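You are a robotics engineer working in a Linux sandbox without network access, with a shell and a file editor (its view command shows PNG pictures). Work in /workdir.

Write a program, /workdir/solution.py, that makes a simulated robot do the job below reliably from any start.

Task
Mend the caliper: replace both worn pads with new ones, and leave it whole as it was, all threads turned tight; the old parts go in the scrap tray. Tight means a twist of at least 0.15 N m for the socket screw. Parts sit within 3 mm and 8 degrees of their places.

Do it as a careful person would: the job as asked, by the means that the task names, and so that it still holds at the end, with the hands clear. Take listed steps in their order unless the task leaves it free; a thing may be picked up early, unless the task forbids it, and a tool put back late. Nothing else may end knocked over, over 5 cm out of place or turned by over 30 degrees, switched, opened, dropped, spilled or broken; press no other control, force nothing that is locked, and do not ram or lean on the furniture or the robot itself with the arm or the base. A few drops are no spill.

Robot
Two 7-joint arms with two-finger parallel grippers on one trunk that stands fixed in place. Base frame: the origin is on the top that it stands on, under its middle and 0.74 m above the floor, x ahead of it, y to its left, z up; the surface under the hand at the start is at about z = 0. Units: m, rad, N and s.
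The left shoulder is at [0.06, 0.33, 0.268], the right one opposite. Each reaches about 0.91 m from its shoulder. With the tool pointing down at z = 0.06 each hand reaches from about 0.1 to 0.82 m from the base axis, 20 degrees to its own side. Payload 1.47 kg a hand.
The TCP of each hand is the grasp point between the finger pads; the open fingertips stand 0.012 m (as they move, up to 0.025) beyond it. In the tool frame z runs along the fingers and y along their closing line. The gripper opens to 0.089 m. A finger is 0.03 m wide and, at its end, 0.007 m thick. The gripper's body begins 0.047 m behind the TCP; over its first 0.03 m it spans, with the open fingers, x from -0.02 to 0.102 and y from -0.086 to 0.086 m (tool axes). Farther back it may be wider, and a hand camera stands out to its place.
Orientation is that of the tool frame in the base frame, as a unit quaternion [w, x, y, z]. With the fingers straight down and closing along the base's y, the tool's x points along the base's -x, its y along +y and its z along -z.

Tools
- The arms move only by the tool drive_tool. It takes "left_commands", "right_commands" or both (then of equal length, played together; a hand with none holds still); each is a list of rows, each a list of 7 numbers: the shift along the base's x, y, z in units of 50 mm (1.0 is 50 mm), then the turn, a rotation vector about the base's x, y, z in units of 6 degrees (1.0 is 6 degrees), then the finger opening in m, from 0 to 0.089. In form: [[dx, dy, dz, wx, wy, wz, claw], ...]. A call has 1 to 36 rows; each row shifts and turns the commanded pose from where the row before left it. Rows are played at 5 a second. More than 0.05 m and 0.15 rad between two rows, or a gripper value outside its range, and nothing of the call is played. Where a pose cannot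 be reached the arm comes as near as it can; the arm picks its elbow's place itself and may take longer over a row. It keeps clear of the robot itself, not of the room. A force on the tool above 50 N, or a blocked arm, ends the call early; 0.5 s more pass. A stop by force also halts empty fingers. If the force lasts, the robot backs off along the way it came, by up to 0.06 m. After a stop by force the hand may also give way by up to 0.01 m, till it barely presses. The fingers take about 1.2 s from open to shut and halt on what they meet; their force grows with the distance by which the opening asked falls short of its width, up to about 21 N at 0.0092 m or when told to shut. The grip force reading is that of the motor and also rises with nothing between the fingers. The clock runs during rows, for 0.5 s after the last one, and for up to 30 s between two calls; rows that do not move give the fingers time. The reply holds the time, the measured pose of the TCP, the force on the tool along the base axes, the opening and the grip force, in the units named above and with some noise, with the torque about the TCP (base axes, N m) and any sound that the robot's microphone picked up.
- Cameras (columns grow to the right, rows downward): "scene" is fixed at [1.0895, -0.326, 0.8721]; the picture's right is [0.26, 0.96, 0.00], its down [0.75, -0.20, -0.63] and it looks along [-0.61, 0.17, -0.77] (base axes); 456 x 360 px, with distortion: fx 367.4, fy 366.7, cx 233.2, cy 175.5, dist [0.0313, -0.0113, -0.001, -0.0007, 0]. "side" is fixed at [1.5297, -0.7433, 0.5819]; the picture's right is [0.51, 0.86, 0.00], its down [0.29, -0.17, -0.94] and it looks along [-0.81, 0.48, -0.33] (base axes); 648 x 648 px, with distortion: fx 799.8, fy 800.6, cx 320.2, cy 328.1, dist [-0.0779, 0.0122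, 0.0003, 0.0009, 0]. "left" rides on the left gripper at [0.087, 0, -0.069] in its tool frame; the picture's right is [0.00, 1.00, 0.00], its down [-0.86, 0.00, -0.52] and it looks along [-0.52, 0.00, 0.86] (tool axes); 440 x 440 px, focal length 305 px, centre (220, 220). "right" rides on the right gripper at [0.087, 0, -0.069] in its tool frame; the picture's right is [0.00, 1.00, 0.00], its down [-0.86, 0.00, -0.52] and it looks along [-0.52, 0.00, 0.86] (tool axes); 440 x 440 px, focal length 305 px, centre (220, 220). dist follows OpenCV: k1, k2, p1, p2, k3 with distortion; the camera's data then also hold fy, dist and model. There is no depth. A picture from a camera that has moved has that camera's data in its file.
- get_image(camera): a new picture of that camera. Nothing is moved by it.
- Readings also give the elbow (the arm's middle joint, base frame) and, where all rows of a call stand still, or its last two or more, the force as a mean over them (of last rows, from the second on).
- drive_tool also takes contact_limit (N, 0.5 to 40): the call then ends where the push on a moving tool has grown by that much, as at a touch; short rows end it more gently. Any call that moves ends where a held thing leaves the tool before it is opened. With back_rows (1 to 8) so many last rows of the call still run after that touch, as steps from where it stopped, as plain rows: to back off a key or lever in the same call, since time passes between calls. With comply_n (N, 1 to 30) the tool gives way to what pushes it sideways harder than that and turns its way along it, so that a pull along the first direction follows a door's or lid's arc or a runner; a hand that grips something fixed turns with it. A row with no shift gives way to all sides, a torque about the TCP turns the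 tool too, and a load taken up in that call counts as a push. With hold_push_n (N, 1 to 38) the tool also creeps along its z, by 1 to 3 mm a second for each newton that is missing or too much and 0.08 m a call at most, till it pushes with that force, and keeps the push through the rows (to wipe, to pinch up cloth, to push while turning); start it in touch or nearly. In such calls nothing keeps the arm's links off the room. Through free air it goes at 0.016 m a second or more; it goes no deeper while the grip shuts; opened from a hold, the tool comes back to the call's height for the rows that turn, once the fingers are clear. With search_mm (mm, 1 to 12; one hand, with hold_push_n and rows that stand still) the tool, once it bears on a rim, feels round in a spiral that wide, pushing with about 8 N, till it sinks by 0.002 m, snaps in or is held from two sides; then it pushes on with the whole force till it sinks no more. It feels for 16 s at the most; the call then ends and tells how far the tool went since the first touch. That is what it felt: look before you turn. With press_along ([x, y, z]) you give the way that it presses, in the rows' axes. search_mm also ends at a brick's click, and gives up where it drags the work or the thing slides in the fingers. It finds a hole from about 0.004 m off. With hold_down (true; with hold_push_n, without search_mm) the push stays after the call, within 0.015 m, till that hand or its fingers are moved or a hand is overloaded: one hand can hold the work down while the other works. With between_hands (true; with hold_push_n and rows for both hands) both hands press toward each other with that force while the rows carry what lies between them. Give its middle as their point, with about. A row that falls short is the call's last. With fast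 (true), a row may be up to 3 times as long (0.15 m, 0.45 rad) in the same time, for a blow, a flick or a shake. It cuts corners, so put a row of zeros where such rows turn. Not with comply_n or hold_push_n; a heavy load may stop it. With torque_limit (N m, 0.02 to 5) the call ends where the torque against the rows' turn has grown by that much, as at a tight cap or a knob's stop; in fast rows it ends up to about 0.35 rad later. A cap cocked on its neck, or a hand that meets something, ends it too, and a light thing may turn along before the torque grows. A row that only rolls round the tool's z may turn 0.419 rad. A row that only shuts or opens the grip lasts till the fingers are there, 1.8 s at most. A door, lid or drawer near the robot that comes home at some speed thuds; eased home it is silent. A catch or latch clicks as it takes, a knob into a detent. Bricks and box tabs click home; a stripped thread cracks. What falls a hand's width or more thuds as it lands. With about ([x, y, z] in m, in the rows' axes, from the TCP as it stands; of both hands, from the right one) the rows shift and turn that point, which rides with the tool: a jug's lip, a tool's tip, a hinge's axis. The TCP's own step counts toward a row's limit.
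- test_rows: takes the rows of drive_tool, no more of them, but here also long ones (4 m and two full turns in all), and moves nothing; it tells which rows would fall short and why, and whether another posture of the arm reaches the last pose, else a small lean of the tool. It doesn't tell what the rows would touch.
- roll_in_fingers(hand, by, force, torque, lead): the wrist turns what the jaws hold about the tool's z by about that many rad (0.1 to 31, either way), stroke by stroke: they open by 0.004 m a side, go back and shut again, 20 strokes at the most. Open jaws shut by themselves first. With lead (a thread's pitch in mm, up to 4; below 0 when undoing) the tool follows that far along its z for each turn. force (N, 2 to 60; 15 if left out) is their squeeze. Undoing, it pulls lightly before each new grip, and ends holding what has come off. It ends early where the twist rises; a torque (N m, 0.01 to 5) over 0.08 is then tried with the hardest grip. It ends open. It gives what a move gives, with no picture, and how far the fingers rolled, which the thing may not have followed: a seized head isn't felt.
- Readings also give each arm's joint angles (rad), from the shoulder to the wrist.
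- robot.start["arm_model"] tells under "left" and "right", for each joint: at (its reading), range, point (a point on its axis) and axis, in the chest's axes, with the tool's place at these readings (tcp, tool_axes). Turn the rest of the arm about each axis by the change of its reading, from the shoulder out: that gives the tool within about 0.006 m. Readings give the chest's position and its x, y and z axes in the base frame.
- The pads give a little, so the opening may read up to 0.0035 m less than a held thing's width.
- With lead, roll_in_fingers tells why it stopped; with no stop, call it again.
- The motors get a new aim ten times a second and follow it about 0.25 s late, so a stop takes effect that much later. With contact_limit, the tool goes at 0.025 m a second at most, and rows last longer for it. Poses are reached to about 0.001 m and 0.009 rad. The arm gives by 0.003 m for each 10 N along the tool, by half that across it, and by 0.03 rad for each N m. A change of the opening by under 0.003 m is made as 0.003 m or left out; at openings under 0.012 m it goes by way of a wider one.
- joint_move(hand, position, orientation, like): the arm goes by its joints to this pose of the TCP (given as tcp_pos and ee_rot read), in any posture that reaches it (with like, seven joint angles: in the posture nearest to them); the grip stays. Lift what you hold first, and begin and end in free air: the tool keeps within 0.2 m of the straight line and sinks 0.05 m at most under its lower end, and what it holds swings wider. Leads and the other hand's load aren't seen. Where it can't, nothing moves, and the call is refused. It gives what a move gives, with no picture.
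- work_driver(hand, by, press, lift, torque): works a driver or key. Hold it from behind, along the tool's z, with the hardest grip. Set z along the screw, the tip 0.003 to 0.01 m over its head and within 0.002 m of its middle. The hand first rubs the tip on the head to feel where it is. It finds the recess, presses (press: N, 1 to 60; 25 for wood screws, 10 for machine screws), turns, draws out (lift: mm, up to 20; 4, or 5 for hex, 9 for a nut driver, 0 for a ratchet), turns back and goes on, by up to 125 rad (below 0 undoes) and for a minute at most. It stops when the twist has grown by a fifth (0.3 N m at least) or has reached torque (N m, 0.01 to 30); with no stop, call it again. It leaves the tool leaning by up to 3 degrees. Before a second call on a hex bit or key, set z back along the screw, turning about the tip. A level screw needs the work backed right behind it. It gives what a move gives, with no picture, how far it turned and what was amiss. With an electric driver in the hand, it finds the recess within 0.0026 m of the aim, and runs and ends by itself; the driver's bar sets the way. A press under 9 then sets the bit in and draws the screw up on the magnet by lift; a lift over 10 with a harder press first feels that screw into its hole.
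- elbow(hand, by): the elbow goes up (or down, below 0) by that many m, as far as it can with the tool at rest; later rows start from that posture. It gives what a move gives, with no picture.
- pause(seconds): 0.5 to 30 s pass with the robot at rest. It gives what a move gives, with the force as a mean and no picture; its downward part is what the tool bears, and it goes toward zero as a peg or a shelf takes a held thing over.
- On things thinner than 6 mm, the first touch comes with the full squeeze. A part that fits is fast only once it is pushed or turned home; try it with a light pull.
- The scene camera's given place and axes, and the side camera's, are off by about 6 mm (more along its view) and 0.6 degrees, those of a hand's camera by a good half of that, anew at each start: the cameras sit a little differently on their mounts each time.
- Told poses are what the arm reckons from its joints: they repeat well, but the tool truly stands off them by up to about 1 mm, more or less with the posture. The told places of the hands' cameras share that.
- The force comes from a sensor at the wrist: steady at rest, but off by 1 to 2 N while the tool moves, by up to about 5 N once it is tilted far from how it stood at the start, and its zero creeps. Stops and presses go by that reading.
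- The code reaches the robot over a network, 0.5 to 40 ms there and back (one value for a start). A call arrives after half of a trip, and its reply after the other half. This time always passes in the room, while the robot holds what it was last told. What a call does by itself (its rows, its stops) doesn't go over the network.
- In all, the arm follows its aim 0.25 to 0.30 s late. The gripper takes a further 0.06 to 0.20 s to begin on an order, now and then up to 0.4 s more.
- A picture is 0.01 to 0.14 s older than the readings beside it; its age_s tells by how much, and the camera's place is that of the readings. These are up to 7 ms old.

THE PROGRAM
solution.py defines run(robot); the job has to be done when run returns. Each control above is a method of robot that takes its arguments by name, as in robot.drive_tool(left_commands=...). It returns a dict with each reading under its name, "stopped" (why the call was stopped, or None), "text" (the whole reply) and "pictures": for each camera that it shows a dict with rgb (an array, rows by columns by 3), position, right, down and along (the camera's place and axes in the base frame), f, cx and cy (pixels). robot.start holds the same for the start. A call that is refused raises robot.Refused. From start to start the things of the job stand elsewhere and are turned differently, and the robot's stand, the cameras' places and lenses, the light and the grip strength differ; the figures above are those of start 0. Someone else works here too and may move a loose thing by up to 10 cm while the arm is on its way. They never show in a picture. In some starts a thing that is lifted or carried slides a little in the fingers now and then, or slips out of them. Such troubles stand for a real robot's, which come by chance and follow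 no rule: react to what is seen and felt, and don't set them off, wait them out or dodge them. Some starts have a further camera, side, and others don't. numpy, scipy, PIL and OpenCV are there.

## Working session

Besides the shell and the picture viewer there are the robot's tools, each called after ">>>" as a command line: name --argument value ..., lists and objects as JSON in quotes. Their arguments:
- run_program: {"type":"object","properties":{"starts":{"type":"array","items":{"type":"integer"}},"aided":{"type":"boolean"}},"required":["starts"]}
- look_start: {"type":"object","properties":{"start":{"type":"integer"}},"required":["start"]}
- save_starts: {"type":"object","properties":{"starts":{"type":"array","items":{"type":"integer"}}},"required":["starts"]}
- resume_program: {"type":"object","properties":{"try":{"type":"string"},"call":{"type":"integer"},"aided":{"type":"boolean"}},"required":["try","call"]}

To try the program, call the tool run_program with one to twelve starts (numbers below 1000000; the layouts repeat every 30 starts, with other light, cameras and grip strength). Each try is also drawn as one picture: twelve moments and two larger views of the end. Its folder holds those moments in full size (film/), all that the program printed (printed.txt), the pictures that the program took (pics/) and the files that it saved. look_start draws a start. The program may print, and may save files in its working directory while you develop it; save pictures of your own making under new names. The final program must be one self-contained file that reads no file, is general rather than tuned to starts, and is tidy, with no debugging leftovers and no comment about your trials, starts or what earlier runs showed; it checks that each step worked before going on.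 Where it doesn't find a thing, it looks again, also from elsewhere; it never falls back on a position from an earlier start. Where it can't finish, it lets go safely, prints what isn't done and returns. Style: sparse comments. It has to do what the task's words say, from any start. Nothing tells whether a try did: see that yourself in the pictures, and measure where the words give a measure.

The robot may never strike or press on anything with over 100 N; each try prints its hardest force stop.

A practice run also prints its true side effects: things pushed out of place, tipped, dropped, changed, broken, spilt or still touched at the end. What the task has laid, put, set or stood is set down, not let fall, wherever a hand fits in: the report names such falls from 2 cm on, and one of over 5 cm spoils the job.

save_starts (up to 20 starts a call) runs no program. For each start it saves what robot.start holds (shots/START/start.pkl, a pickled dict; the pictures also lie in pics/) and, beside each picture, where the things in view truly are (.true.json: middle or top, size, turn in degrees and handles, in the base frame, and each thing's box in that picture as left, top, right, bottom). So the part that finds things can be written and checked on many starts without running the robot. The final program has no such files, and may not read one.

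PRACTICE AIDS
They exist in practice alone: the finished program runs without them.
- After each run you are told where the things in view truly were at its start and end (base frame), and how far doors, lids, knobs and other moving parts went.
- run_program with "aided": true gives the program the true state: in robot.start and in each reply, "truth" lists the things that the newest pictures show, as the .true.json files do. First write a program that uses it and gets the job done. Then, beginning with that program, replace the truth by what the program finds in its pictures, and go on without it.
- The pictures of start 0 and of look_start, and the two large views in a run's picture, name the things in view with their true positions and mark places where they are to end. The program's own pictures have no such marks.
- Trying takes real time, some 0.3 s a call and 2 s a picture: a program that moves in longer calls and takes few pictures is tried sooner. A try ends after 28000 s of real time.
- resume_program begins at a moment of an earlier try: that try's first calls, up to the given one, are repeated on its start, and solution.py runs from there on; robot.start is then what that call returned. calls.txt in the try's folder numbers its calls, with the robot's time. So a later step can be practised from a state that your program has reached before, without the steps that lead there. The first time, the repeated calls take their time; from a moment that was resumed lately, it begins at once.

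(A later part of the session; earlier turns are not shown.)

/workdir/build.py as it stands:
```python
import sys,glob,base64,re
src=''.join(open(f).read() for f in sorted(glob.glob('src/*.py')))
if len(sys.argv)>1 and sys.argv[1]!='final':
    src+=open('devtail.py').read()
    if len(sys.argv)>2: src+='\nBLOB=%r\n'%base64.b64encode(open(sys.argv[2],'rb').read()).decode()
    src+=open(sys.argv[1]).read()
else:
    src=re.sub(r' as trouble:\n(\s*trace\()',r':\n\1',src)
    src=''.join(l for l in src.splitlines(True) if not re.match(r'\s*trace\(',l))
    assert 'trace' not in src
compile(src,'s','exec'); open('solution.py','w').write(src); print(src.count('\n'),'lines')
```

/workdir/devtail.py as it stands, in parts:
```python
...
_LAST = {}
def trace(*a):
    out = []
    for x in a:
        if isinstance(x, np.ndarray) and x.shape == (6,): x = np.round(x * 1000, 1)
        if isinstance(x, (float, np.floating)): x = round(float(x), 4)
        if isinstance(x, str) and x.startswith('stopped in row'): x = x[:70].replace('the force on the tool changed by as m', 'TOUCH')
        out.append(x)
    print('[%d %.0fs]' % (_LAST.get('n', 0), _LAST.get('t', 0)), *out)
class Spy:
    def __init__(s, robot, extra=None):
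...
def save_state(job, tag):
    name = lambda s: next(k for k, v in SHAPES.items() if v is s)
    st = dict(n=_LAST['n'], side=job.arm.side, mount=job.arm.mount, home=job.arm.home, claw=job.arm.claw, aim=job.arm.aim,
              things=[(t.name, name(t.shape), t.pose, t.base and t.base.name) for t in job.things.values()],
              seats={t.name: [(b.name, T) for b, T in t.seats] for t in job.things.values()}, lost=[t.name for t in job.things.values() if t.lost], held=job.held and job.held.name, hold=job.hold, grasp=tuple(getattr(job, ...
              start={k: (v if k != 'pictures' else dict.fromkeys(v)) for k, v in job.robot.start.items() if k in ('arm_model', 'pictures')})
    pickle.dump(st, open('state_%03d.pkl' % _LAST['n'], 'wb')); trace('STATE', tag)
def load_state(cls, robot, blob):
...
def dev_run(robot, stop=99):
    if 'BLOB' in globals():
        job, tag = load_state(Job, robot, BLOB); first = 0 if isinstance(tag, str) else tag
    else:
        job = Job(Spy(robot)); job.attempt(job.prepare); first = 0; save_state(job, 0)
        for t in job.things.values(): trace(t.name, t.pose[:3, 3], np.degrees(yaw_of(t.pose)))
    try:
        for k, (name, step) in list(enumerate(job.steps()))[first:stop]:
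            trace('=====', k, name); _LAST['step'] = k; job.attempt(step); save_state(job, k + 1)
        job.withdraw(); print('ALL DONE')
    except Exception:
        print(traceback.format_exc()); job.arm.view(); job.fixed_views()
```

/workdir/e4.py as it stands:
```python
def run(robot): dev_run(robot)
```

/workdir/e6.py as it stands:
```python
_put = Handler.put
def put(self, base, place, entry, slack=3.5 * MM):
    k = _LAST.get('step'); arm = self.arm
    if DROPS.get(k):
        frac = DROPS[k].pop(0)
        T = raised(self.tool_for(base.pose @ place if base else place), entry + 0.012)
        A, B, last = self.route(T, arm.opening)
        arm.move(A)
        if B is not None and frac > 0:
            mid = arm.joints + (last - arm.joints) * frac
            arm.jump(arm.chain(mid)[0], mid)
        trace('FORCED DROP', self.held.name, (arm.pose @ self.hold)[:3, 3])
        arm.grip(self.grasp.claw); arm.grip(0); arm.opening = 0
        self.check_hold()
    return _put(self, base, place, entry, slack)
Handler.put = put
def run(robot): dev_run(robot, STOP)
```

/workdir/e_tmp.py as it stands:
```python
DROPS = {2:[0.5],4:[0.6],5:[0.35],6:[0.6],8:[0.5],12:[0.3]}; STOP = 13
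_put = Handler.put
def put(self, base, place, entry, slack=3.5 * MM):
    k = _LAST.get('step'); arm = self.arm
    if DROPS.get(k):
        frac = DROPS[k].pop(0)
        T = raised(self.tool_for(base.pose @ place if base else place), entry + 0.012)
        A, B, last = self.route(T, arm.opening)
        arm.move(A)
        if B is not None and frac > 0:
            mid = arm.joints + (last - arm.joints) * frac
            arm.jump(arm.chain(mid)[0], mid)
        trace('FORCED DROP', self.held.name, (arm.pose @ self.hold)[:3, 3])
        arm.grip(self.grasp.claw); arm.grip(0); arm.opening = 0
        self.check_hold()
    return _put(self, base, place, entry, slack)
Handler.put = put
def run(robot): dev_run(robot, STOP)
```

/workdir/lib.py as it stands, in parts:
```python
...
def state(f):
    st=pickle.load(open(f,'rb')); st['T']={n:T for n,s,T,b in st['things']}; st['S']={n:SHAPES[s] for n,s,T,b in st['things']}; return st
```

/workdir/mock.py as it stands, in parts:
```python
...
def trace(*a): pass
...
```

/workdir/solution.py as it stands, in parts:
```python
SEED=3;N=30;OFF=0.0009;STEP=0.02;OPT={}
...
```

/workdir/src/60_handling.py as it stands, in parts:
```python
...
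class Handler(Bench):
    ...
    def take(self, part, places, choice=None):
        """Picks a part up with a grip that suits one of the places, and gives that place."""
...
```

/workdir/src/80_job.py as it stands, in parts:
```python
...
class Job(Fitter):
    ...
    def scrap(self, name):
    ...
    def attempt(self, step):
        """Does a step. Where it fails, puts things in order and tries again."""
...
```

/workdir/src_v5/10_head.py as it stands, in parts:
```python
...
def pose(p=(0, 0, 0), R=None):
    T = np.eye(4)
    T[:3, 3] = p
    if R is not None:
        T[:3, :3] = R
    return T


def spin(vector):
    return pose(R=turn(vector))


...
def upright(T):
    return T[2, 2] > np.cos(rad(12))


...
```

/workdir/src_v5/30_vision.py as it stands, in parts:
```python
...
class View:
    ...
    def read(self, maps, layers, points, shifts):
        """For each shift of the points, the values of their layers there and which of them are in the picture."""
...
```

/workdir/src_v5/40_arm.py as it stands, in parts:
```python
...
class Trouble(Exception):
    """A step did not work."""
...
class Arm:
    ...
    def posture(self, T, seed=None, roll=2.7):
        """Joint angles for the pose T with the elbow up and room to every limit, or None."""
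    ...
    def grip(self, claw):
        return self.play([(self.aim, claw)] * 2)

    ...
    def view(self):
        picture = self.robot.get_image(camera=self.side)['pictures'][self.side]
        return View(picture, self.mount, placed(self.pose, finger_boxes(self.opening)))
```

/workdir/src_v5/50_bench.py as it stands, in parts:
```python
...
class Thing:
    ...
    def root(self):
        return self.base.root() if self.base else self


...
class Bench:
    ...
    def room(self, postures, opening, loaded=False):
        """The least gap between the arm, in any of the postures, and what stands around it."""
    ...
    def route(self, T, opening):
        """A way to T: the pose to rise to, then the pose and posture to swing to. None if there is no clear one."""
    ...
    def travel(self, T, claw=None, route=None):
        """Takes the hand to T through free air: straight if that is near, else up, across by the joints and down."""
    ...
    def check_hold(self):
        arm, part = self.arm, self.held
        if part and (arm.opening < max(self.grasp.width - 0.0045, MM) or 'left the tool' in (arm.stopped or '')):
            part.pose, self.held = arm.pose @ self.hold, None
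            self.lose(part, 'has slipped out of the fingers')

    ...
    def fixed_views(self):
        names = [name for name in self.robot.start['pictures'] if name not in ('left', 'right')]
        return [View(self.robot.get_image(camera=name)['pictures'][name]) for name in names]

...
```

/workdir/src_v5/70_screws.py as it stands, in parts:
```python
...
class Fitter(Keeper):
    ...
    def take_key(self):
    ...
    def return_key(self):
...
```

```bash
cd /workdir && cat > e8.py <<'EOF'
def throw(job, part, rng):
    arm = job.arm; src = part.pose[:3, 3].copy()
    dst = job.things['caliper' if part.root().name != 'caliper' else 'tray' if part.shape is WORN_PAD else 'rack'].pose[:3, 3]
    if part.shape is KEY: job.take_key()
    else: job.take(part, lambda: [(0, part.pose)])
    for _ in range(200):
        a = rng.uniform(0, 6.3); p = src + (dst - src) * rng.uniform(0, 1) + rng.uniform(0.03, 0.2) * np.array([np.cos(a), np.sin(a), 0])
        p[2] = rng.uniform(0.13, 0.24)
        T = pose(p) @ spin(Z * rng.uniform(0, 6.3)) @ DOWN @ spin(Y * rng.uniform(-0.5, 0.9)) @ spin(X * rng.uniform(-0.5, 0.5))
        q = arm.posture(T)
        if p[0] < XMAX and q is not None and job.room([q], 0.089, True) > 0.02 and job.route(T, arm.opening): break
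    job.travel(T)
    trace('FORCED DROP', part.name, p)
    arm.grip(OPEN); arm.grip(0); arm.opening = 0
    job.check_hold()
def run(robot):
    if 'BLOB' in globals(): job, tag = load_state(Job, robot, BLOB)
    else:
        job = Job(Spy(robot)); job.attempt(job.prepare); save_state(job, 0)
    rng = np.random.default_rng(SEED); res = []
    for name in NAMES:
        part = job.things[name]; t0 = _LAST.get('t', 0); thrown = []
        def step():
            if not thrown:
                thrown.append(1); throw(job, part, rng)
            if part.shape is KEY: job.return_key()
            elif part.shape is WORN_PAD: job.scrap(name)
            elif not (part.base or upright(part.pose)): raise Trouble('not upright')
        try:
            job.attempt(step); res.append((name, 'OK', round(_LAST['t'] - t0))); save_state(job, 0)
        except Exception:
            print(traceback.format_exc()[-600:]); res.append((name, 'FAIL')); job.arm.view(); job.fixed_views()
            if job.held or part.shape is KEY: break
            del job.things[name]
            NAMES[:] = [n if n != name else next(m for m in NAMES if m in job.things) for n in NAMES] if any(m in job.things for m in NAMES) else []
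    print('\n' * 3 + ' ' * 2500); print(res)
EOF
cat > th.sh <<'EOF'
#!/bin/bash
# th.sh state.pkl SEED "names"
( echo "SEED = $2; NAMES = $3; XMAX = ${4:-0.75}"; cat e8.py ) > e_tmp.py
if [ "$1" = - ]; then python3 build.py e_tmp.py; else python3 build.py e_tmp.py $1; fi
EOF
chmod +x th.sh; ./th.sh - 1 "['key']*10"; cat lg.sh
```

```text
1918 lines
#!/bin/bash
# condensed log
grep -v -e '> stopped.*TOUCH' -e '   drawn' -e 'TRUE \(leaflet\|brake cal\|pad holder\|scrap tray\|key holder\)' runs/$1/printed.txt | sed -E 's/ \[0\.[0-9]+, 0\.[0-9]+, 0\.[0-9]+\]$//; s/stopped in row [0-9]+ \(\w+ hand\): TOUCHu/T/; s/  +/ /g' | cut -c1-${2:-170}
```

>>> run_program --starts '[6]' --aided true

```text
start 6: the program ran to its end; ended at 1044 s after 594 calls; force stops 0; side effects: cal key on the floor; picture: runs/041_start6/film.png
truly, at the start (base frame, m): new brake pad middle [0.79, -0.271, 0.04], turned 112.0 degrees; pad spring middle [0.583, -0.124, 0.099], turned 135.0 degrees; new brake pad middle [0.744, -0.289, 0.04], turned 112.0 degrees; pad spring middle [0.549, -0.158, 0.099], turned 135.0 degrees; retaining bar middle [0.566, -0.141, 0.119], turned 135.0 degrees; socket screw middle [0.607, -0.1, 0.114], turned 135.0 degrees; socket screw middle [0.525, -0.182, 0.114], turned 135.0 degrees; worn pad middle [0.582, -0.125, 0.072], turned 135.0 degrees; worn pad middle [0.55, -0.157, 0.072], turned -45.0 degrees; scrap tray top [0.248, 0.002, 0.004], turned 139.0 degrees; leaflet middle [0.356, -0.482, 0.133], turned 124.0 degrees; brake caliper middle [0.566, -0.141, 0.072], turned 135.0 degrees; hex key middle [0.624, -0.41, 0.054], turned -121.0 degrees; scrap tray middle [0.248, 0.002, 0.015], turned 139.0 degrees; key holder middle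 [0.593, -0.392, 0.018], turned 149.0 degrees
truly, at the end (base frame, m): new brake pad middle [0.79, -0.271, 0.04], turned 112.0 degrees; pad spring middle [0.583, -0.124, 0.099], turned 135.0 degrees; new brake pad middle [0.744, -0.289, 0.04], turned 112.0 degrees; pad spring middle [0.549, -0.158, 0.099], turned 135.0 degrees; retaining bar middle [0.566, -0.141, 0.119], turned 135.0 degrees; socket screw middle [0.607, -0.1, 0.114], turned 135.0 degrees; socket screw middle [0.525, -0.182, 0.114], turned 135.0 degrees; worn pad middle [0.582, -0.125, 0.072], turned 135.0 degrees; worn pad middle [0.55, -0.157, 0.072], turned -45.0 degrees; scrap tray top [0.248, 0.002, 0.004], turned 139.0 degrees; brake caliper middle [0.566, -0.141, 0.072], turned 135.0 degrees; pad holder middle [0.769, -0.279, 0.013], turned 112.0 degrees
                                                                                                                                                                                                                                                                                                                                                                                                                                                                                                                                                                                                                                                                                                                                                                                                                                                                                                                                                                                                                                                                                                                                                                                                                                                                                                                                                                                                                                                                                                                                                                                                              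                                                                                                                                                                                                                                                                                                                                                                                                                                                                                                                                                                                                                                                                                                                                                                                                                                                                                                                                                
[('key', 'OK', 76), ('key', 'FAIL')]
```

```bash
cd /workdir && sed -i "s/print('\\\\n' \* 3 + ' ' \* 2500); //" e8.py; grep -n "print(res" e8.py; ./lg.sh 041_start6 | grep -E "FORCED|TRUE hex|TROUBLE|hunt|take" | head -30
```

```text
36:    print(res)
[22 29s] take key 0.018 [ 0. 0. -1.] [ 0.6237 -0.4104 0.0058]
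[33 47s] FORCED DROP key [ 0.5625 -0.2439 0.2129]
[35 51s] TROUBLE the key has slipped out of the fingers
[38 55s] TRUE hex key [0.396, -0.267, 0.009] 78.0
[48 73s] hunt key 1.4248 0.7052 None [ 0.3967 -0.2673 0.0065] [[0.21, 0.98, -0.0], [-0.07, 0.01, 1.0], [0.98, -0.21, 0.07]]
[48 73s] take key 0.07 [-0. -0.83 -0.56] [ 0.6238 -0.4103 0.0058]
[61 91s] TRUE hex key [0.395, -0.267, 0.099] 78.0
[63 95s] TRUE hex key [0.623, -0.41, 0.103] 59.0
[68 103s] TRUE hex key [0.623, -0.41, 0.054] 60.0
[70 106s] take key 0.018 [ 0. 0. -1.] [ 0.6243 -0.4101 0.0058]
[73 113s] TRUE hex key [0.623, -0.409, 0.054] 60.0
[82 125s] FORCED DROP key [ 0.5576 -0.0866 0.2358]
[84 130s] TROUBLE the key has slipped out of the fingers
[139 226s] TROUBLE the key is lost
[194 327s] TROUBLE the key is lost
[237 404s] hunt key 0.2948 0.2172 None [ 0.4698 -0.1427 0.0475] [[0.63, -0.78, 0.0], [-0.78, -0.63, 0.0], [0.0, -0.0, -1.0]]
[255 438s] TROUBLE the key is lost
[298 514s] hunt key 0.2948 0.2049 None [ 0.4703 -0.145 0.0475] [[-0.63, 0.78, -0.0], [0.78, 0.63, 0.0], [0.0, -0.0, -1.0]]
[316 544s] TROUBLE the key is lost
[371 642s] TROUBLE the key is lost
[426 740s] TROUBLE the key is lost
[481 839s] TROUBLE the key is lost
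[536 942s] TROUBLE the key is lost
[591 1042s] TROUBLE the key is lost
 self.hunt(part)
 File "solution.py", line 1451, in hunt
```

View /workdir/runs/041_start6/film.png

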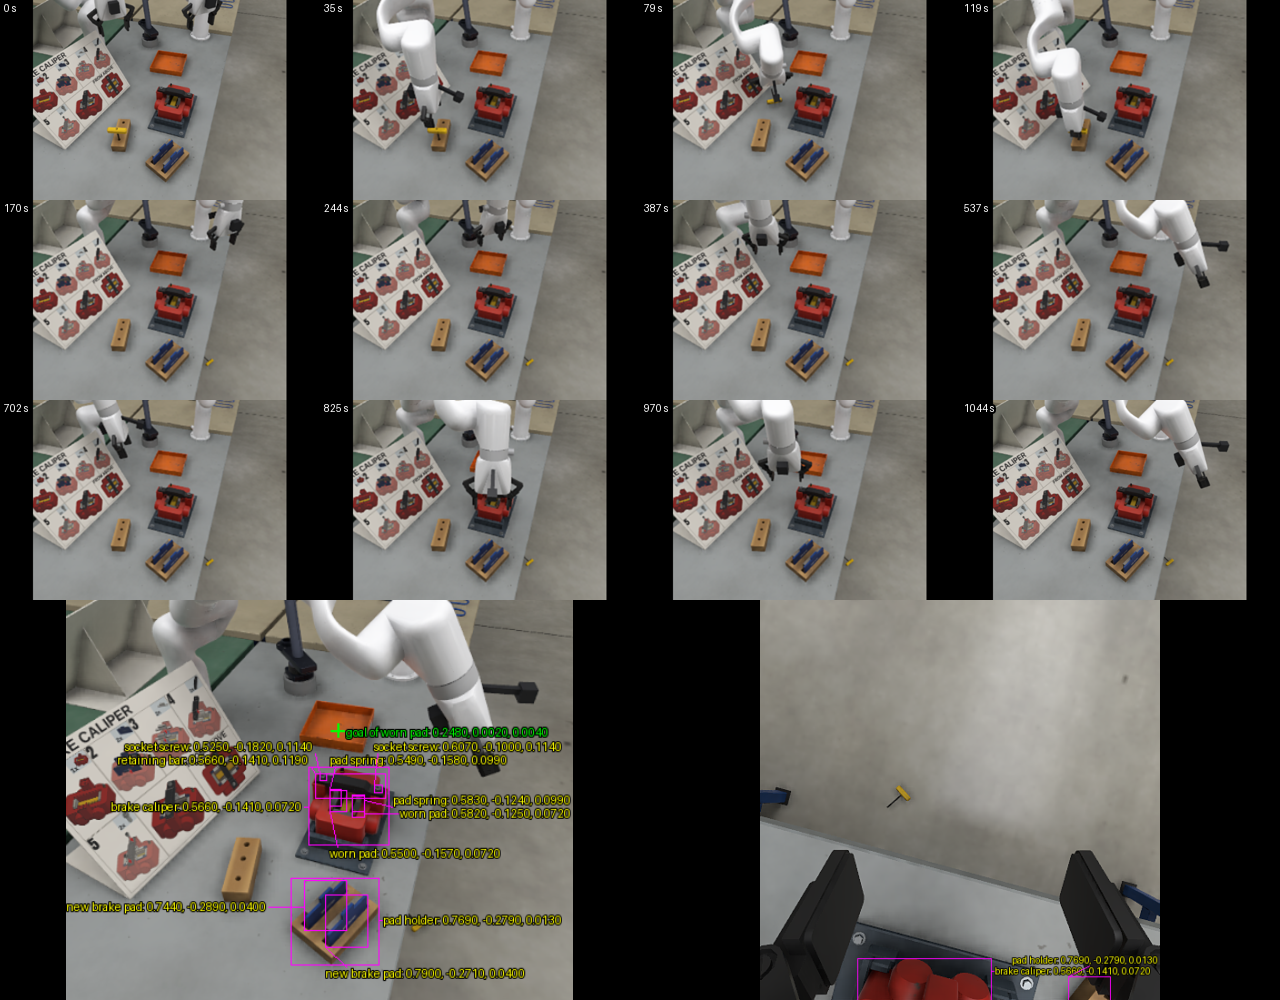

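```bash
cd /workdir && for spec in 032_start149:1222 032_start149:1283 032_start125:483 021_start112:94 021_start112:278 022_start112:320 022_start112:561 024_start112:406 025_start112:497 026_start111:120; do r=${spec%:*}; n=${spec#*:}; echo "=== $spec"; awk -v n=$n '{k=substr($1,2)+0} k>=n-5 && k<=n+6' runs/$r/printed.txt | grep -v -e 'TRUE \(leaflet\|brake cal\|pad holder\|scrap tray\|key holder\|socket\|retain\)' | cut -c1-260 | head -12; done
```

```text
=== 032_start149:1222
[1219 2302s] gripped 0.018 [-0.   0.2 -0.3 -2.   0.5  2.7] [-0.15 -0.19  0.54]
[1222 2309s]   <joint_move> heard: thud | stopped (right hand): the held thing left the tool; the commanded pose is now the measured one
[1222 2309s] TROUBLE the key has slipped out of the fingers
[1224 2313s] TROUBLE the arm fell short of its place
[1227 2315s]      TRUE hex key [0.695, -0.364, 0.012] -70.0 [0.07, 0.018, 0.095]
=== 032_start149:1283
[1278 2396s] locate holder 0.6599 [ 0.2  0.1 -0.6 -0.9 -0.4  2.6]
[1278 2396s] inspect key 0.8174 [  1.   -0.4  -1.5  -4.6 -12.7  -0.1]
[1281 2401s] gripped 0.018 [-0.4  0.2  0.2  0.4 -0.1 -2.1] [-0.06 -0.38  1.18]
[1283 2404s]   <drive_tool> heard: thud | stopped in row 3 (right hand): the held thing left the tool; the commanded pose is now the measured one
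[1283 2404s] TROUBLE the key has slipped out of the fingers
[1287 2408s]      TRUE hex key [0.324, -0.551, 0.048] 172.0 [0.07, 0.018, 0.095]
=== 032_start125:483
[478 1113s] felt -0.0005 [-0.6   0.19  2.84]
[480 1117s] felt 0.0078 [-0.47  0.17  3.07]
[481 1118s]   drawn [ 3.6889  4.0226 10.3041] [ 0.3  0.3 -0.2]
[482 1119s]   poised [ 0.2889  0.1226 -1.4013] [ 0.1  0.5 -0.5] [-0.12  0.    0.01]
[483 1126s]   <drive_tool> stopped in row 31 (right hand): the held thing left the tool; the comm
[483 1126s] TROUBLE the key has slipped out of the fingers
[484 1128s]   <drive_tool> heard: thud
[486 1129s]      TRUE pad spring [0.582, -0.125, 0.099] 135.0 [0.08, 0.013, 0.018]
[486 1129s]      TRUE new brake pad [0.696, -0.346, 0.039] 147.0 [0.104, 0.016, 0.068]
[486 1129s]      TRUE worn pad [0.581, -0.126, 0.072] 135.0 [0.104, 0.01, 0.068]
[486 1129s]      TRUE worn pad [0.55, -0.158, 0.072] -45.0 [0.104, 0.01, 0.068]
[486 1129s]      TRUE hex key [0.579, -0.407, 0.009] 177.0 [0.07, 0.018, 0.095]
=== 021_start112:94
[89 165s] locate holder 0.5885 [-0.3  0.4 -0.4  3.3  2.7 -3.5]
[89 165s] inspect key 0.6638 [-1.3  0.2 -0.   4.5 14.2  1.7]
[92 170s] gripped 0.018 [ 0.9 -0.4 -0.3 -4.5  0.9 -2.4]
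[94 172s]   <drive_tool> stopped in row 4 (right hand): the held thing left the tool; the comma
[94 172s] TROUBLE the key has slipped out of the fingers
=== 021_start112:278
[274 464s] inspect worn pad 2 0.7765 [ -2.3   0.7   0.1 -10.4   9.4   0.7]
[277 470s] gripped 0.0299 [ 0.9  1.9  0.6 -4.5 -0.  -4.2]
[278 471s]   <drive_tool> stopped in row 4 (right hand): the held thing left the tool; the comma
[278 471s] lift stopped stopped in row 4 (right hand): the held thing left the tool; the comma
[278 471s] TROUBLE the worn pad 2 has slipped out of the fingers
=== 022_start112:320
[318 530s] FORCED DROP new pad 1 [ 0.2237 -0.2458  0.1327]
[319 532s]   <drive_tool> heard: thud
[320 533s] TROUBLE the new pad 1 has slipped out of the fingers
[323 537s]      TRUE new brake pad [0.283, -0.202, 0.008] -16.0 [0.104, 0.016, 0.068]
[323 537s]      TRUE pad spring [0.36, -0.136, 0.006] -7.0 [0.08, 0.013, 0.018]
=== 022_start112:561
[556 835s]      TRUE new brake pad [0.583, -0.405, 0.008] -14.0 [0.104, 0.016, 0.068]
[556 835s] locate new pad 1 0.75 [ 0.2 -0.3 -0.1 -0.1 -0.1 -1. ]
[558 836s] locate new pad 1 0.8 [0.3 0.1 0.  0.2 0.2 1.5]
[560 840s] gripped 0.068 [ 0.2 -0.2 -0.5 -1.9 -6.1 -0.5] [-0.25 -0.37  0.53]
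[561 842s]   <drive_tool> stopped in row 4 (right hand): the held thing left the tool; the comma
[561 842s] lift stopped stopped in row 4 (right hand): the held thing left the tool; the comma [-0.1 -0.3  0. ]
[561 842s] TROUBLE the new pad 1 has slipped out of the fingers
[562 842s]      TRUE new brake pad [0.582, -0.405, 0.008] -14.0 [0.104, 0.016, 0.068]
=== 024_start112:406
[404 639s] FORCED DROP new pad 2 [ 0.194  -0.1827  0.1206]
[405 640s]   <drive_tool> heard: thud
[406 641s] TROUBLE the new pad 2 has slipped out of the fingers
[410 646s]      TRUE new brake pad [0.214, -0.14, 0.008] -70.0 [0.104, 0.016, 0.068]
[410 646s]      TRUE hex key [0.134, -0.042, 0.054] 78.0 [0.07, 0.018, 0.095]
=== 025_start112:497
[495 775s] FORCED DROP spring 1 [ 0.3736 -0.4018  0.1406]
[496 776s]   <drive_tool> heard: thud
[497 778s] TROUBLE the spring 1 has slipped out of the fingers
[501 783s]      TRUE pad spring [0.5, -0.303, 0.009] -113.0 [0.08, 0.013, 0.018]
=== 026_start111:120
[116 0s] ===== 2 put the key down
[118 249s] FORCED DROP key [0.398  0.525  0.1603]
[119 250s]   <drive_tool> heard: thud
[120 251s]   <drive_tool> heard: thud
[120 251s] set_down the key has slipped out of the fingers
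[120 251s] TROUBLE the key has slipped out of the fingers
[123 255s]      TRUE new brake pad [0.473, 0.677, 0.04] -137.0 [0.104, 0.016, 0.068]
[123 255s]      TRUE pad spring [0.266, 0.441, 0.099] -135.0 [0.08, 0.013, 0.018]
[123 255s]      TRUE new brake pad [0.506, 0.641, 0.04] -137.0 [0.104, 0.016, 0.068]
[123 255s]      TRUE pad spring [0.3, 0.407, 0.099] -135.0 [0.08, 0.013, 0.018]
[123 255s]      TRUE worn pad [0.267, 0.44, 0.072] -135.0 [0.104, 0.01, 0.068]
[123 255s]      TRUE worn pad [0.299, 0.408, 0.072] 45.0 [0.104, 0.01, 0.068]
```

```bash
cd /workdir && python3 - <<'EOF'
s=open('devtail.py').read()
s=s.replace("""    print('[%d %.0fs]' % (_LAST.get('n', 0), _LAST.get('t', 0)), *out)
""","""    head = '[%d %.0fs]' % (_LAST.get('n', 0), _LAST.get('t', 0))
    with open('log.txt', 'a') as f: print(head, *out, file=f)
    if a[0] in ('TROUBLE', 'FORCED DROP') and _LAST.get('said') != str(out):
        _LAST['said'] = str(out); print(head, *out)
""")
s=s.replace("print(traceback.format_exc()); job.arm.view()","trace(traceback.format_exc()); print(traceback.format_exc()[-300:]); job.arm.view()")
open('devtail.py','w').write(s)
s=open('lg.sh').read()
s=s.replace("runs/$1/printed.txt","$(ls runs/$1/log.txt runs/$1/printed.txt 2>/dev/null | head -1)")
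open('lg.sh','w').write(s)
EOF
sed -i 's/slack=3.5 \* MM/slack/' e6.py; python3 build.py e4.py
```

```text
1885 lines
```

>>> run_program --starts '[155,156,157,159,160,161]' --aided true

```text
start 155: the program ran to its end; ended at 2093 s after 1342 calls; force stops 0; side effects: none; picture: runs/042_start155/film.png
truly, at the start (base frame, m): new brake pad middle [0.722, -0.304, 0.04], turned 147.0 degrees; pad spring middle [0.583, -0.124, 0.099], turned 135.0 degrees; new brake pad middle [0.695, -0.345, 0.04], turned 147.0 degrees; pad spring middle [0.549, -0.158, 0.099], turned 135.0 degrees; retaining bar middle [0.566, -0.141, 0.119], turned 135.0 degrees; socket screw middle [0.607, -0.1, 0.114], turned 135.0 degrees; socket screw middle [0.525, -0.182, 0.114], turned 135.0 degrees; worn pad middle [0.582, -0.125, 0.072], turned 135.0 degrees; worn pad middle [0.55, -0.157, 0.072], turned -45.0 degrees; scrap tray top [0.25, 0.083, 0.004], turned 106.0 degrees; leaflet middle [0.387, -0.485, 0.133], turned 146.0 degrees; brake caliper middle [0.566, -0.141, 0.072], turned 135.0 degrees; hex key middle [0.754, -0.515, 0.054], turned -128.0 degrees; pad holder middle [0.71, -0.323, 0.013], turned 147.0 degrees; scrap tray middle [0.25, 0.083, 0.015], turned 106.0 degrees; key holder middle [0.727, -0.493, 0.018], turned 142.0 degrees
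truly, at the end (base frame, m): new brake pad middle [0.58, -0.128, 0.072], turned 135.0 degrees; pad spring middle [0.582, -0.125, 0.099], turned 135.0 degrees; new brake pad middle [0.552, -0.155, 0.072], turned -45.0 degrees; pad spring middle [0.549, -0.158, 0.099], turned 135.0 degrees; retaining bar middle [0.565, -0.141, 0.119], turned 135.0 degrees; socket screw middle [0.607, -0.1, 0.114], turned -3.0 degrees; socket screw middle [0.524, -0.182, 0.114], turned -145.0 degrees; worn pad middle [0.28, 0.092, 0.009], turned -74.0 degrees; worn pad middle [0.209, 0.071, 0.009], turned 105.0 degrees; scrap tray top [0.25, 0.083, 0.004], turned 106.0 degrees; hex key middle [0.747, -0.512, 0.054], turned 52.0 degrees; key holder middle [0.72, -0.488, 0.018], turned 142.0 degrees; pad holder middle [0.709, -0.323, 0.013], turned 147.0 degrees; leaflet middle [0.387, -0.485, 0.133], turned 146.0 degrees; brake caliper middle [0.565, -0.141, 0.072], turned 135.0 degrees
[206 526s] TROUBLE the key is not back in its holder
[493 995s] TROUBLE the key had to be left to tip over
ALL DONE

start 156: the program ran to its end; ended at 834 s after 436 calls; force stops 0; side effects: none; picture: runs/042_start156/film.png
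truly, at the start (base frame, m): new brake pad middle [0.79, -0.271, 0.04], turned 112.0 degrees; pad spring middle [0.583, -0.124, 0.099], turned 135.0 degrees; new brake pad middle [0.744, -0.289, 0.04], turned 112.0 degrees; pad spring middle [0.549, -0.158, 0.099], turned 135.0 degrees; retaining bar middle [0.566, -0.141, 0.119], turned 135.0 degrees; socket screw middle [0.607, -0.1, 0.114], turned 135.0 degrees; socket screw middle [0.525, -0.182, 0.114], turned 135.0 degrees; worn pad middle [0.582, -0.125, 0.072], turned 135.0 degrees; worn pad middle [0.55, -0.157, 0.072], turned -45.0 degrees; scrap tray top [0.248, 0.002, 0.004], turned 139.0 degrees; leaflet middle [0.356, -0.482, 0.133], turned 124.0 degrees; brake caliper middle [0.566, -0.141, 0.072], turned 135.0 degrees; hex key middle [0.624, -0.41, 0.054], turned -121.0 degrees; key holder middle [0.593, -0.392, 0.018], turned 149.0 degrees; scrap tray middle [0.248, 0.002, 0.015], turned 139.0 degrees
truly, at the end (base frame, m): new brake pad middle [0.58, -0.128, 0.072], turned 135.0 degrees; pad spring middle [0.583, -0.124, 0.099], turned 135.0 degrees; new brake pad middle [0.553, -0.155, 0.072], turned -45.0 degrees; pad spring middle [0.55, -0.158, 0.099], turned 135.0 degrees; retaining bar middle [0.567, -0.141, 0.119], turned 135.0 degrees; socket screw middle [0.607, -0.1, 0.114], turned 93.0 degrees; socket screw middle [0.525, -0.182, 0.114], turned -154.0 degrees; worn pad middle [0.271, -0.017, 0.009], turned -131.0 degrees; worn pad middle [0.217, 0.029, 0.009], turned 48.0 degrees; scrap tray top [0.248, 0.002, 0.004], turned 139.0 degrees; hex key middle [0.623, -0.412, 0.054], turned -121.0 degrees; key holder middle [0.593, -0.392, 0.018], turned 150.0 degrees; pad holder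 middle [0.767, -0.28, 0.013], turned 112.0 degrees; leaflet middle [0.356, -0.482, 0.133], turned 124.0 degrees; brake caliper middle [0.566, -0.141, 0.072], turned 135.0 degrees
ALL DONE

start 157: the program ran to its end; ended at 844 s after 457 calls; force stops 0; side effects: none; picture: runs/042_start157/film.png
truly, at the start (base frame, m): new brake pad middle [0.341, -0.011, 0.04], turned 66.0 degrees; pad spring middle [0.512, 0.195, 0.099], turned 45.0 degrees; new brake pad middle [0.297, 0.008, 0.04], turned 66.0 degrees; pad spring middle [0.478, 0.229, 0.099], turned 45.0 degrees; retaining bar middle [0.495, 0.212, 0.119], turned 45.0 degrees; socket screw middle [0.536, 0.171, 0.114], turned 45.0 degrees; socket screw middle [0.454, 0.253, 0.114], turned 45.0 degrees; worn pad middle [0.511, 0.196, 0.072], turned 45.0 degrees; worn pad middle [0.479, 0.228, 0.072], turned -135.0 degrees; scrap tray top [0.625, 0.466, 0.004], turned 74.0 degrees; brake caliper middle [0.495, 0.212, 0.072], turned 45.0 degrees; pad holder middle [0.321, -0.002, 0.013], turned 66.0 degrees; leaflet middle [0.31, 0.565, 0.133], turned 59.0 degrees; hex key middle [0.094, 0.114, 0.054], turned 117.0 degrees
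truly, at the end (base frame, m): new brake pad middle [0.508, 0.198, 0.072], turned 45.0 degrees; pad spring middle [0.512, 0.195, 0.099], turned 45.0 degrees; new brake pad middle [0.481, 0.225, 0.072], turned -135.0 degrees; pad spring middle [0.478, 0.228, 0.099], turned 45.0 degrees; retaining bar middle [0.496, 0.212, 0.119], turned 45.0 degrees; socket screw middle [0.536, 0.171, 0.114], turned 144.0 degrees; socket screw middle [0.454, 0.253, 0.114], turned 56.0 degrees; worn pad middle [0.614, 0.431, 0.009], turned -16.0 degrees; worn pad middle [0.636, 0.506, 0.009], turned -17.0 degrees; scrap tray top [0.625, 0.466, 0.004], turned 74.0 degrees; hex key middle [0.094, 0.114, 0.054], turned 117.0 degrees; key holder middle [0.125, 0.131, 0.018], turned 27.0 degrees; pad holder middle [0.32, -0.002, 0.013], turned 66.0 degrees
ALL DONE

start 159: the program ran to its end; ended at 927 s after 525 calls; force stops 0; side effects: none; picture: runs/042_start159/film.png
truly, at the start (base frame, m): new brake pad middle [0.714, -0.298, 0.04], turned 144.0 degrees; pad spring middle [0.583, -0.124, 0.099], turned 135.0 degrees; new brake pad middle [0.685, -0.338, 0.04], turned 144.0 degrees; pad spring middle [0.549, -0.158, 0.099], turned 135.0 degrees; retaining bar middle [0.566, -0.141, 0.119], turned 135.0 degrees; socket screw middle [0.607, -0.1, 0.114], turned 135.0 degrees; socket screw middle [0.525, -0.182, 0.114], turned 135.0 degrees; worn pad middle [0.582, -0.125, 0.072], turned 135.0 degrees; worn pad middle [0.55, -0.157, 0.072], turned -45.0 degrees; scrap tray top [0.33, 0.045, 0.004], turned 142.0 degrees; brake caliper middle [0.566, -0.141, 0.072], turned 135.0 degrees; leaflet middle [0.358, -0.438, 0.133], turned 143.0 degrees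; scrap tray middle [0.33, 0.045, 0.015], turned 142.0 degrees; hex key middle [0.666, -0.438, 0.054], turned -125.0 degrees; key holder middle [0.637, -0.418, 0.018], turned 145.0 degrees
truly, at the end (base frame, m): new brake pad middle [0.58, -0.128, 0.072], turned 135.0 degrees; pad spring middle [0.583, -0.124, 0.099], turned 135.0 degrees; new brake pad middle [0.552, -0.154, 0.072], turned -45.0 degrees; pad spring middle [0.549, -0.158, 0.099], turned 135.0 degrees; retaining bar middle [0.566, -0.141, 0.119], turned 135.0 degrees; socket screw middle [0.607, -0.1, 0.114], turned 154.0 degrees; socket screw middle [0.525, -0.182, 0.114], turned -88.0 degrees; worn pad middle [0.301, 0.067, 0.009], turned -129.0 degrees; worn pad middle [0.353, 0.026, 0.009], turned 51.0 degrees; scrap tray top [0.33, 0.045, 0.004], turned 142.0 degrees; hex key middle [0.665, -0.44, 0.054], turned -125.0 degrees; key holder middle [0.636, -0.418, 0.018], turned 145.0 degrees; pad holder middle [0.7, -0.316, 0.013], turned 144.0 degrees; leaflet middle [0.358, -0.438, 0.133], turned 143.0 degrees; brake caliper middle [0.566, -0.141, 0.072], turned 135.0 degrees
[155 298s] TROUBLE the bar has slipped out of the fingers
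[227 408s] TROUBLE the worn pad 1 has slipped out of the fingers
[346 583s] TROUBLE the spring 2 has slipped out of the fingers
ALL DONE

start 160: the program ran to its end; ended at 1773 s after 1130 calls; force stops 0; side effects: none; picture: runs/042_start160/film.png
truly, at the start (base frame, m): new brake pad middle [0.804, -0.301, 0.04], turned 147.0 degrees; pad spring middle [0.583, -0.124, 0.099], turned 135.0 degrees; new brake pad middle [0.778, -0.342, 0.04], turned 147.0 degrees; pad spring middle [0.549, -0.158, 0.099], turned 135.0 degrees; retaining bar middle [0.566, -0.141, 0.119], turned 135.0 degrees; socket screw middle [0.607, -0.1, 0.114], turned 135.0 degrees; socket screw middle [0.525, -0.182, 0.114], turned 135.0 degrees; worn pad middle [0.582, -0.125, 0.072], turned 135.0 degrees; worn pad middle [0.55, -0.157, 0.072], turned -45.0 degrees; scrap tray top [0.246, 0.06, 0.004], turned 128.0 degrees; leaflet middle [0.363, -0.47, 0.133], turned 147.0 degrees; brake caliper middle [0.566, -0.141, 0.072], turned 135.0 degrees; scrap tray middle [0.246, 0.06, 0.015], turned 128.0 degrees; hex key middle [0.732, -0.49, 0.054], turned -109.0 degrees
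truly, at the end (base frame, m): new brake pad middle [0.58, -0.128, 0.072], turned 135.0 degrees; pad spring middle [0.583, -0.124, 0.099], turned 135.0 degrees; new brake pad middle [0.552, -0.154, 0.072], turned -45.0 degrees; pad spring middle [0.549, -0.158, 0.099], turned 135.0 degrees; retaining bar middle [0.566, -0.141, 0.119], turned 135.0 degrees; socket screw middle [0.607, -0.1, 0.122], turned 117.0 degrees; socket screw middle [0.525, -0.182, 0.122], turned -19.0 degrees; worn pad middle [0.276, 0.019, 0.009], turned 34.0 degrees; worn pad middle [0.225, 0.091, 0.009], turned 35.0 degrees; scrap tray top [0.25, 0.057, 0.004], turned 127.0 degrees; hex key middle [0.392, -0.032, 0.048], turned 22.0 degrees; scrap tray middle [0.25, 0.057, 0.015], turned 127.0 degrees; brake caliper middle [0.566, -0.141, 0.072], turned 135.0 degrees; leaflet middle [0.363, -0.47, 0.133], turned 147.0 degrees
[190 388s] TROUBLE a screw could not be turned out
[208 419s] TROUBLE the key has slipped out of the fingers
[367 688s] TROUBLE the arm fell short of its place
[370 694s] TROUBLE the worn pad 1 has slipped out of the fingers
[395 736s] TROUBLE the arm fell short of its place
[506 893s] TROUBLE the key has slipped out of the fingers
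[538 945s] TROUBLE the key had to be left to tip over
[696 1169s] TROUBLE the key could not be gripped
^^^^^^^^^^^^^^^^^^^^^^^^^^^^^^^^^^
  File "solution.py", line 1133, in take
    self.lose(part, 'could not be gripped')
    ~~~~~~~~~^^^^^^^^^^^^^^^^^^^^^^^^^^^^^^
  File "solution.py", line 857, in lose
    raise Trouble(f'the {part.name} {reason}')
<run_path>.Trouble: the key could not be gripped

start 161: the program ran to its end; ended at 338 s after 188 calls; force stops 0; side effects: none; picture: runs/042_start161/film.png
truly, at the start (base frame, m): new brake pad middle [0.791, -0.253, 0.04], turned 135.0 degrees; pad spring middle [0.583, -0.124, 0.099], turned 135.0 degrees; new brake pad middle [0.756, -0.287, 0.04], turned 135.0 degrees; pad spring middle [0.549, -0.158, 0.099], turned 135.0 degrees; retaining bar middle [0.566, -0.141, 0.119], turned 135.0 degrees; socket screw middle [0.607, -0.1, 0.114], turned 135.0 degrees; socket screw middle [0.525, -0.182, 0.114], turned 135.0 degrees; worn pad middle [0.582, -0.125, 0.072], turned 135.0 degrees; worn pad middle [0.55, -0.157, 0.072], turned -45.0 degrees; scrap tray top [0.248, 0.05, 0.004], turned 102.0 degrees; leaflet middle [0.362, -0.462, 0.133], turned 126.0 degrees; scrap tray middle [0.248, 0.05, 0.015], turned 102.0 degrees; brake caliper middle [0.566, -0.141, 0.072], turned 135.0 degrees
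truly, at the end (base frame, m): new brake pad middle [0.791, -0.253, 0.04], turned 135.0 degrees; pad spring middle [0.583, -0.124, 0.099], turned 135.0 degrees; new brake pad middle [0.756, -0.287, 0.04], turned 135.0 degrees; pad spring middle [0.548, -0.158, 0.099], turned 134.0 degrees; retaining bar middle [0.565, -0.141, 0.119], turned 135.0 degrees; socket screw middle [0.606, -0.1, 0.122], turned -87.0 degrees; socket screw middle [0.524, -0.182, 0.114], turned 135.0 degrees; worn pad middle [0.581, -0.126, 0.072], turned 135.0 degrees; worn pad middle [0.549, -0.157, 0.072], turned -45.0 degrees; scrap tray top [0.248, 0.05, 0.004], turned 102.0 degrees; hex key middle [0.545, -0.07, 0.094], turned 141.0 degrees; brake caliper middle [0.565, -0.141, 0.072], turned 135.0 degrees; pad holder middle [0.775, -0.268, 0.013], turned 135.0 degrees; key holder middle [0.668, -0.399, 0.018], turned 164.0 degrees; scrap tray middle [0.248, 0.05, 0.015], turned 102.0 degrees; leaflet middle [0.362, -0.462, 0.133], turned 126.0 degrees
[32 50s] TROUBLE the rack is not to be seen
[117 222s] TROUBLE the key has slipped out of the fingers
[185 329s] TROUBLE no grip suits the key
values(), self.stops(part) + swings), self.pinches(part))
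    ~~~~~~~~~^^^^^^^^^^^^^^^^^^^^^^^^^^^^^^^^^^^^^^^^^^^^^^^^^^^^^^^^^^^^^^^^^^^^^^^^^^^^^^^^^^^^^^^^^^^^^
  File "solution.py", line 1118, in take
    raise Trouble(f'no grip suits the {part.name}')
<run_path>.Trouble: no grip suits the key
```

```bash
cd /workdir; ./lg.sh 042_start161 200 | awk '{k=substr($1,2)+0} (k>=17 && k<=48) || k>=108' | grep -v "TRUE \(new\|pad\|worn\|socket\|retain\)" | head -90
```

```text
[18 21s] find tray 1 0.7343 [0.2502 0.0547 0. ] [0.93, 0.93] [0.246 0.0507] -77.5037
[20 23s] find holder 1 0.8446 [ 0.669 -0.3913 0. ] [0.9, 0.33] [ 0.6684 -0.3974] 165.1878
[22 26s] find rack 1 0.6612 [ 0.777 -0.2663 0. ] [0.43, 0.37] [ 0.7714 -0.2718] 134.0477
[32 50s] TROUBLE the rack is not to be seen
[36 62s] leaflet 1 0.706 [ 0.3667 -0.4667] 126.0
[46 74s] find tray 1 0.7696 [0.2372 0.0434 0. ] [0.93, 0.93] [0.2472 0.0503] -78.4371
[48 79s] find holder 7 0.7799 [ 0.6695 -0.398 0. ] [0.94, 0.31] [ 0.6684 -0.3977] 164.3056
[109 201s] poised [-0.0379 -0.1183 -0.0046] [-0.1 -0.5 -0.4] [ 0.06 -0.01 -0.01]
[110 205s] stroke [ 0.671 -0.0081 6.6169] [-1. -0.3 4.8] [-0.1 0.1 -0.02] [ 0.628 -2.438] None
[111 206s] BINDS True [ 0.1 0.2 -0.2] [-0.05 0.02 -0.01] -0.0023
[113 211s] poised [ 0.0248 -0.2069 0.9977] [ 0.1 0.4 -0.3] [-0.07 0.02 -0.01]
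[114 215s] stroke [0.5297 0.5694 7.1178] [-0.3 0.7 3.3] [0.06 0.01 0. ] [ 0.604 -2.447] None
[116 219s] poised [ 0.2748 -0.5814 -0.9031] [ 0.3 0.1 -0.3] [-0.03 0.05 -0.01]
[117 222s] <drive_tool> stopped in row 12 (right hand): the held thing left the tool; the comm
[117 222s] TROUBLE the key has slipped out of the fingers
[118 225s] <drive_tool> heard: thud
[120 226s] TRUE hex key [0.468, 0.014, 0.009] -49.0
[124 234s] spot key [(0.0, 0.0), (1.46, 0.74), (0.52, 0.35), (1.01, 0.41), (0.23, 0.17)]
[130 245s] spot key [(0.0, 0.0), (1.5, 0.74), (0.4, 0.4), (1.12, 0.38), (0.41, 0.4), (0.05, 0.0)]
[130 245s] hunt key 1.5033 0.7408 None [0.4677 0.0131 0.0069] [[0.65, -0.76, -0.0], [0.05, 0.04, 1.0], [-0.76, -0.65, 0.07]]
[130 245s] take key 0.07 [-0. -0.7 -0.72] [ 0.7022 -0.4081 0.0059]
[133 252s] locate key 0.816 [-0.5 0.3 -0.1 0.6 -0.7 10.2]
[135 253s] locate key 0.589 [ 0.4 -0.4 0.1 -0.3 0.3 -1. ]
[137 257s] gripped 0.0699 [-0.5 0.1 -0. 1.9 -0.4 -1.6] [ 0.78 0.79 -0.4 ]
[140 260s] TRUE hex key [0.468, 0.013, 0.099] -49.0
[140 260s] gauge key 0.735 [-0.3 0.2 0.5 0.3 37. -0.5] 0.0699
[140 260s] SLID
[143 265s] TRUE hex key [0.702, -0.411, 0.102] 164.0
[143 265s] gauge wide 0 0.6496 0.7414 [ -1.2 -4.7 0.1 -62.8 15.4 -1.8]
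[143 265s] gauge key 0.7414 [-4.8 -0.1 0.1 -2. 64.7 -1.8] 0.0699
[143 265s] SLID
[143 265s] locate holder 0.8105 [-0.4 0.3 0.1 -0.8 -1.6 2.7]
[144 266s] settle [-0.4832 -0.5884 -0.1063]
[146 272s] lowered key 0.0003 T [ 0.6 1.9 -0.4] [-0. -0.6 0.3 -2.5 -3.8 -4.3]
[147 272s] TRUE hex key [0.701, -0.41, 0.054] 164.0
[147 272s] locate holder 0.8713 [-0.1 0.1 0.2 3.6 0.4 -3.2]
[149 275s] take key 0.018 [ 0. 0. -1.] [ 0.7019 -0.4083 0.0064]
[152 279s] locate holder 0.6327 [-0.1 -0.2 0.2 -6. -5.4 1.2]
[152 279s] inspect key 0.8957 [-0.9 -1.8 0. 17.2 -4.9 -0.2]
[154 280s] locate holder 0.8312 [ 0.5 -0.4 -0.3 -1.2 -2.3 0.3]
[154 280s] inspect key 0.8899 [ 1.2 1.2 -0.4 12.4 -14.7 0.6]
[155 281s] settle [-0.4852 -0.55 -0.3604]
[156 282s] settle [0.2595 0.9848 0.9419]
[159 286s] gripped 0.0177 [ 0.4 0.7 0.6 -1.5 1.6 0.1] [0.24 0.02 0.38]
[163 293s] TRUE hex key [0.584, -0.122, 0.197] 53.0
[163 293s] gauge key 0.8219 [ 0.3 0.1 -0.5 -2. -3.4 -2.2] 0.0177
[165 298s] felt 0.0005 [-0.95 -0.18 3.35]
[167 302s] felt 0.0082 [-0.48 -0.47 3.01]
[168 303s] BINDS True [-0.3 0.4 0.2] [-0.07 -0.03 -0.01] -0.0019
[170 304s] settle [ 0.0931 -0.7171 0.0976]
[171 305s] poised [-0.1936 0.4177 -0.4976] [ 0. 0. -0.5] [-0.02 0.01 -0.01]
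[172 308s] <drive_tool> stopped in row 11 (right hand): the held thing left the tool; the comm
[172 308s] TROUBLE the key has slipped out of the fingers
[175 312s] TRUE hex key [0.545, -0.07, 0.094] 141.0
[179 320s] spot key [(0.0, 0.0), (0.3, 0.21), (1.3, 0.75), (0.15, 0.09), (0.9, 0.39), (1.41, 0.83), (0.11, 0.06), (0.12, 0.06)]
[185 329s] spot key [(0.0, 0.0), (0.3, 0.21), (1.28, 0.72), (0.47, 0.35), (1.07, 0.51), (1.34, 0.75), (1.0, 0.47), (0.05, 0.0), (0.05, 0.0)]
[185 329s] hunt key 1.3417 0.7475 None [ 0.5448 -0.0706 0.0939] [[0.78, -0.62, 0.06], [-0.06, 0.03, 1.0], [-0.62, -0.79, -0.01]]
[185 329s] TROUBLE no grip suits the key
[185 329s] TROUBLE no grip suits the key
[185 329s] TROUBLE no grip suits the key
[185 329s] TROUBLE no grip suits the key
[185 329s] TROUBLE no grip suits the key
[185 329s] TROUBLE no grip suits the key
[185 329s] TROUBLE no grip suits the key
[185 329s] TROUBLE no grip suits the key
[185 329s] Traceback (most recent call last):
```

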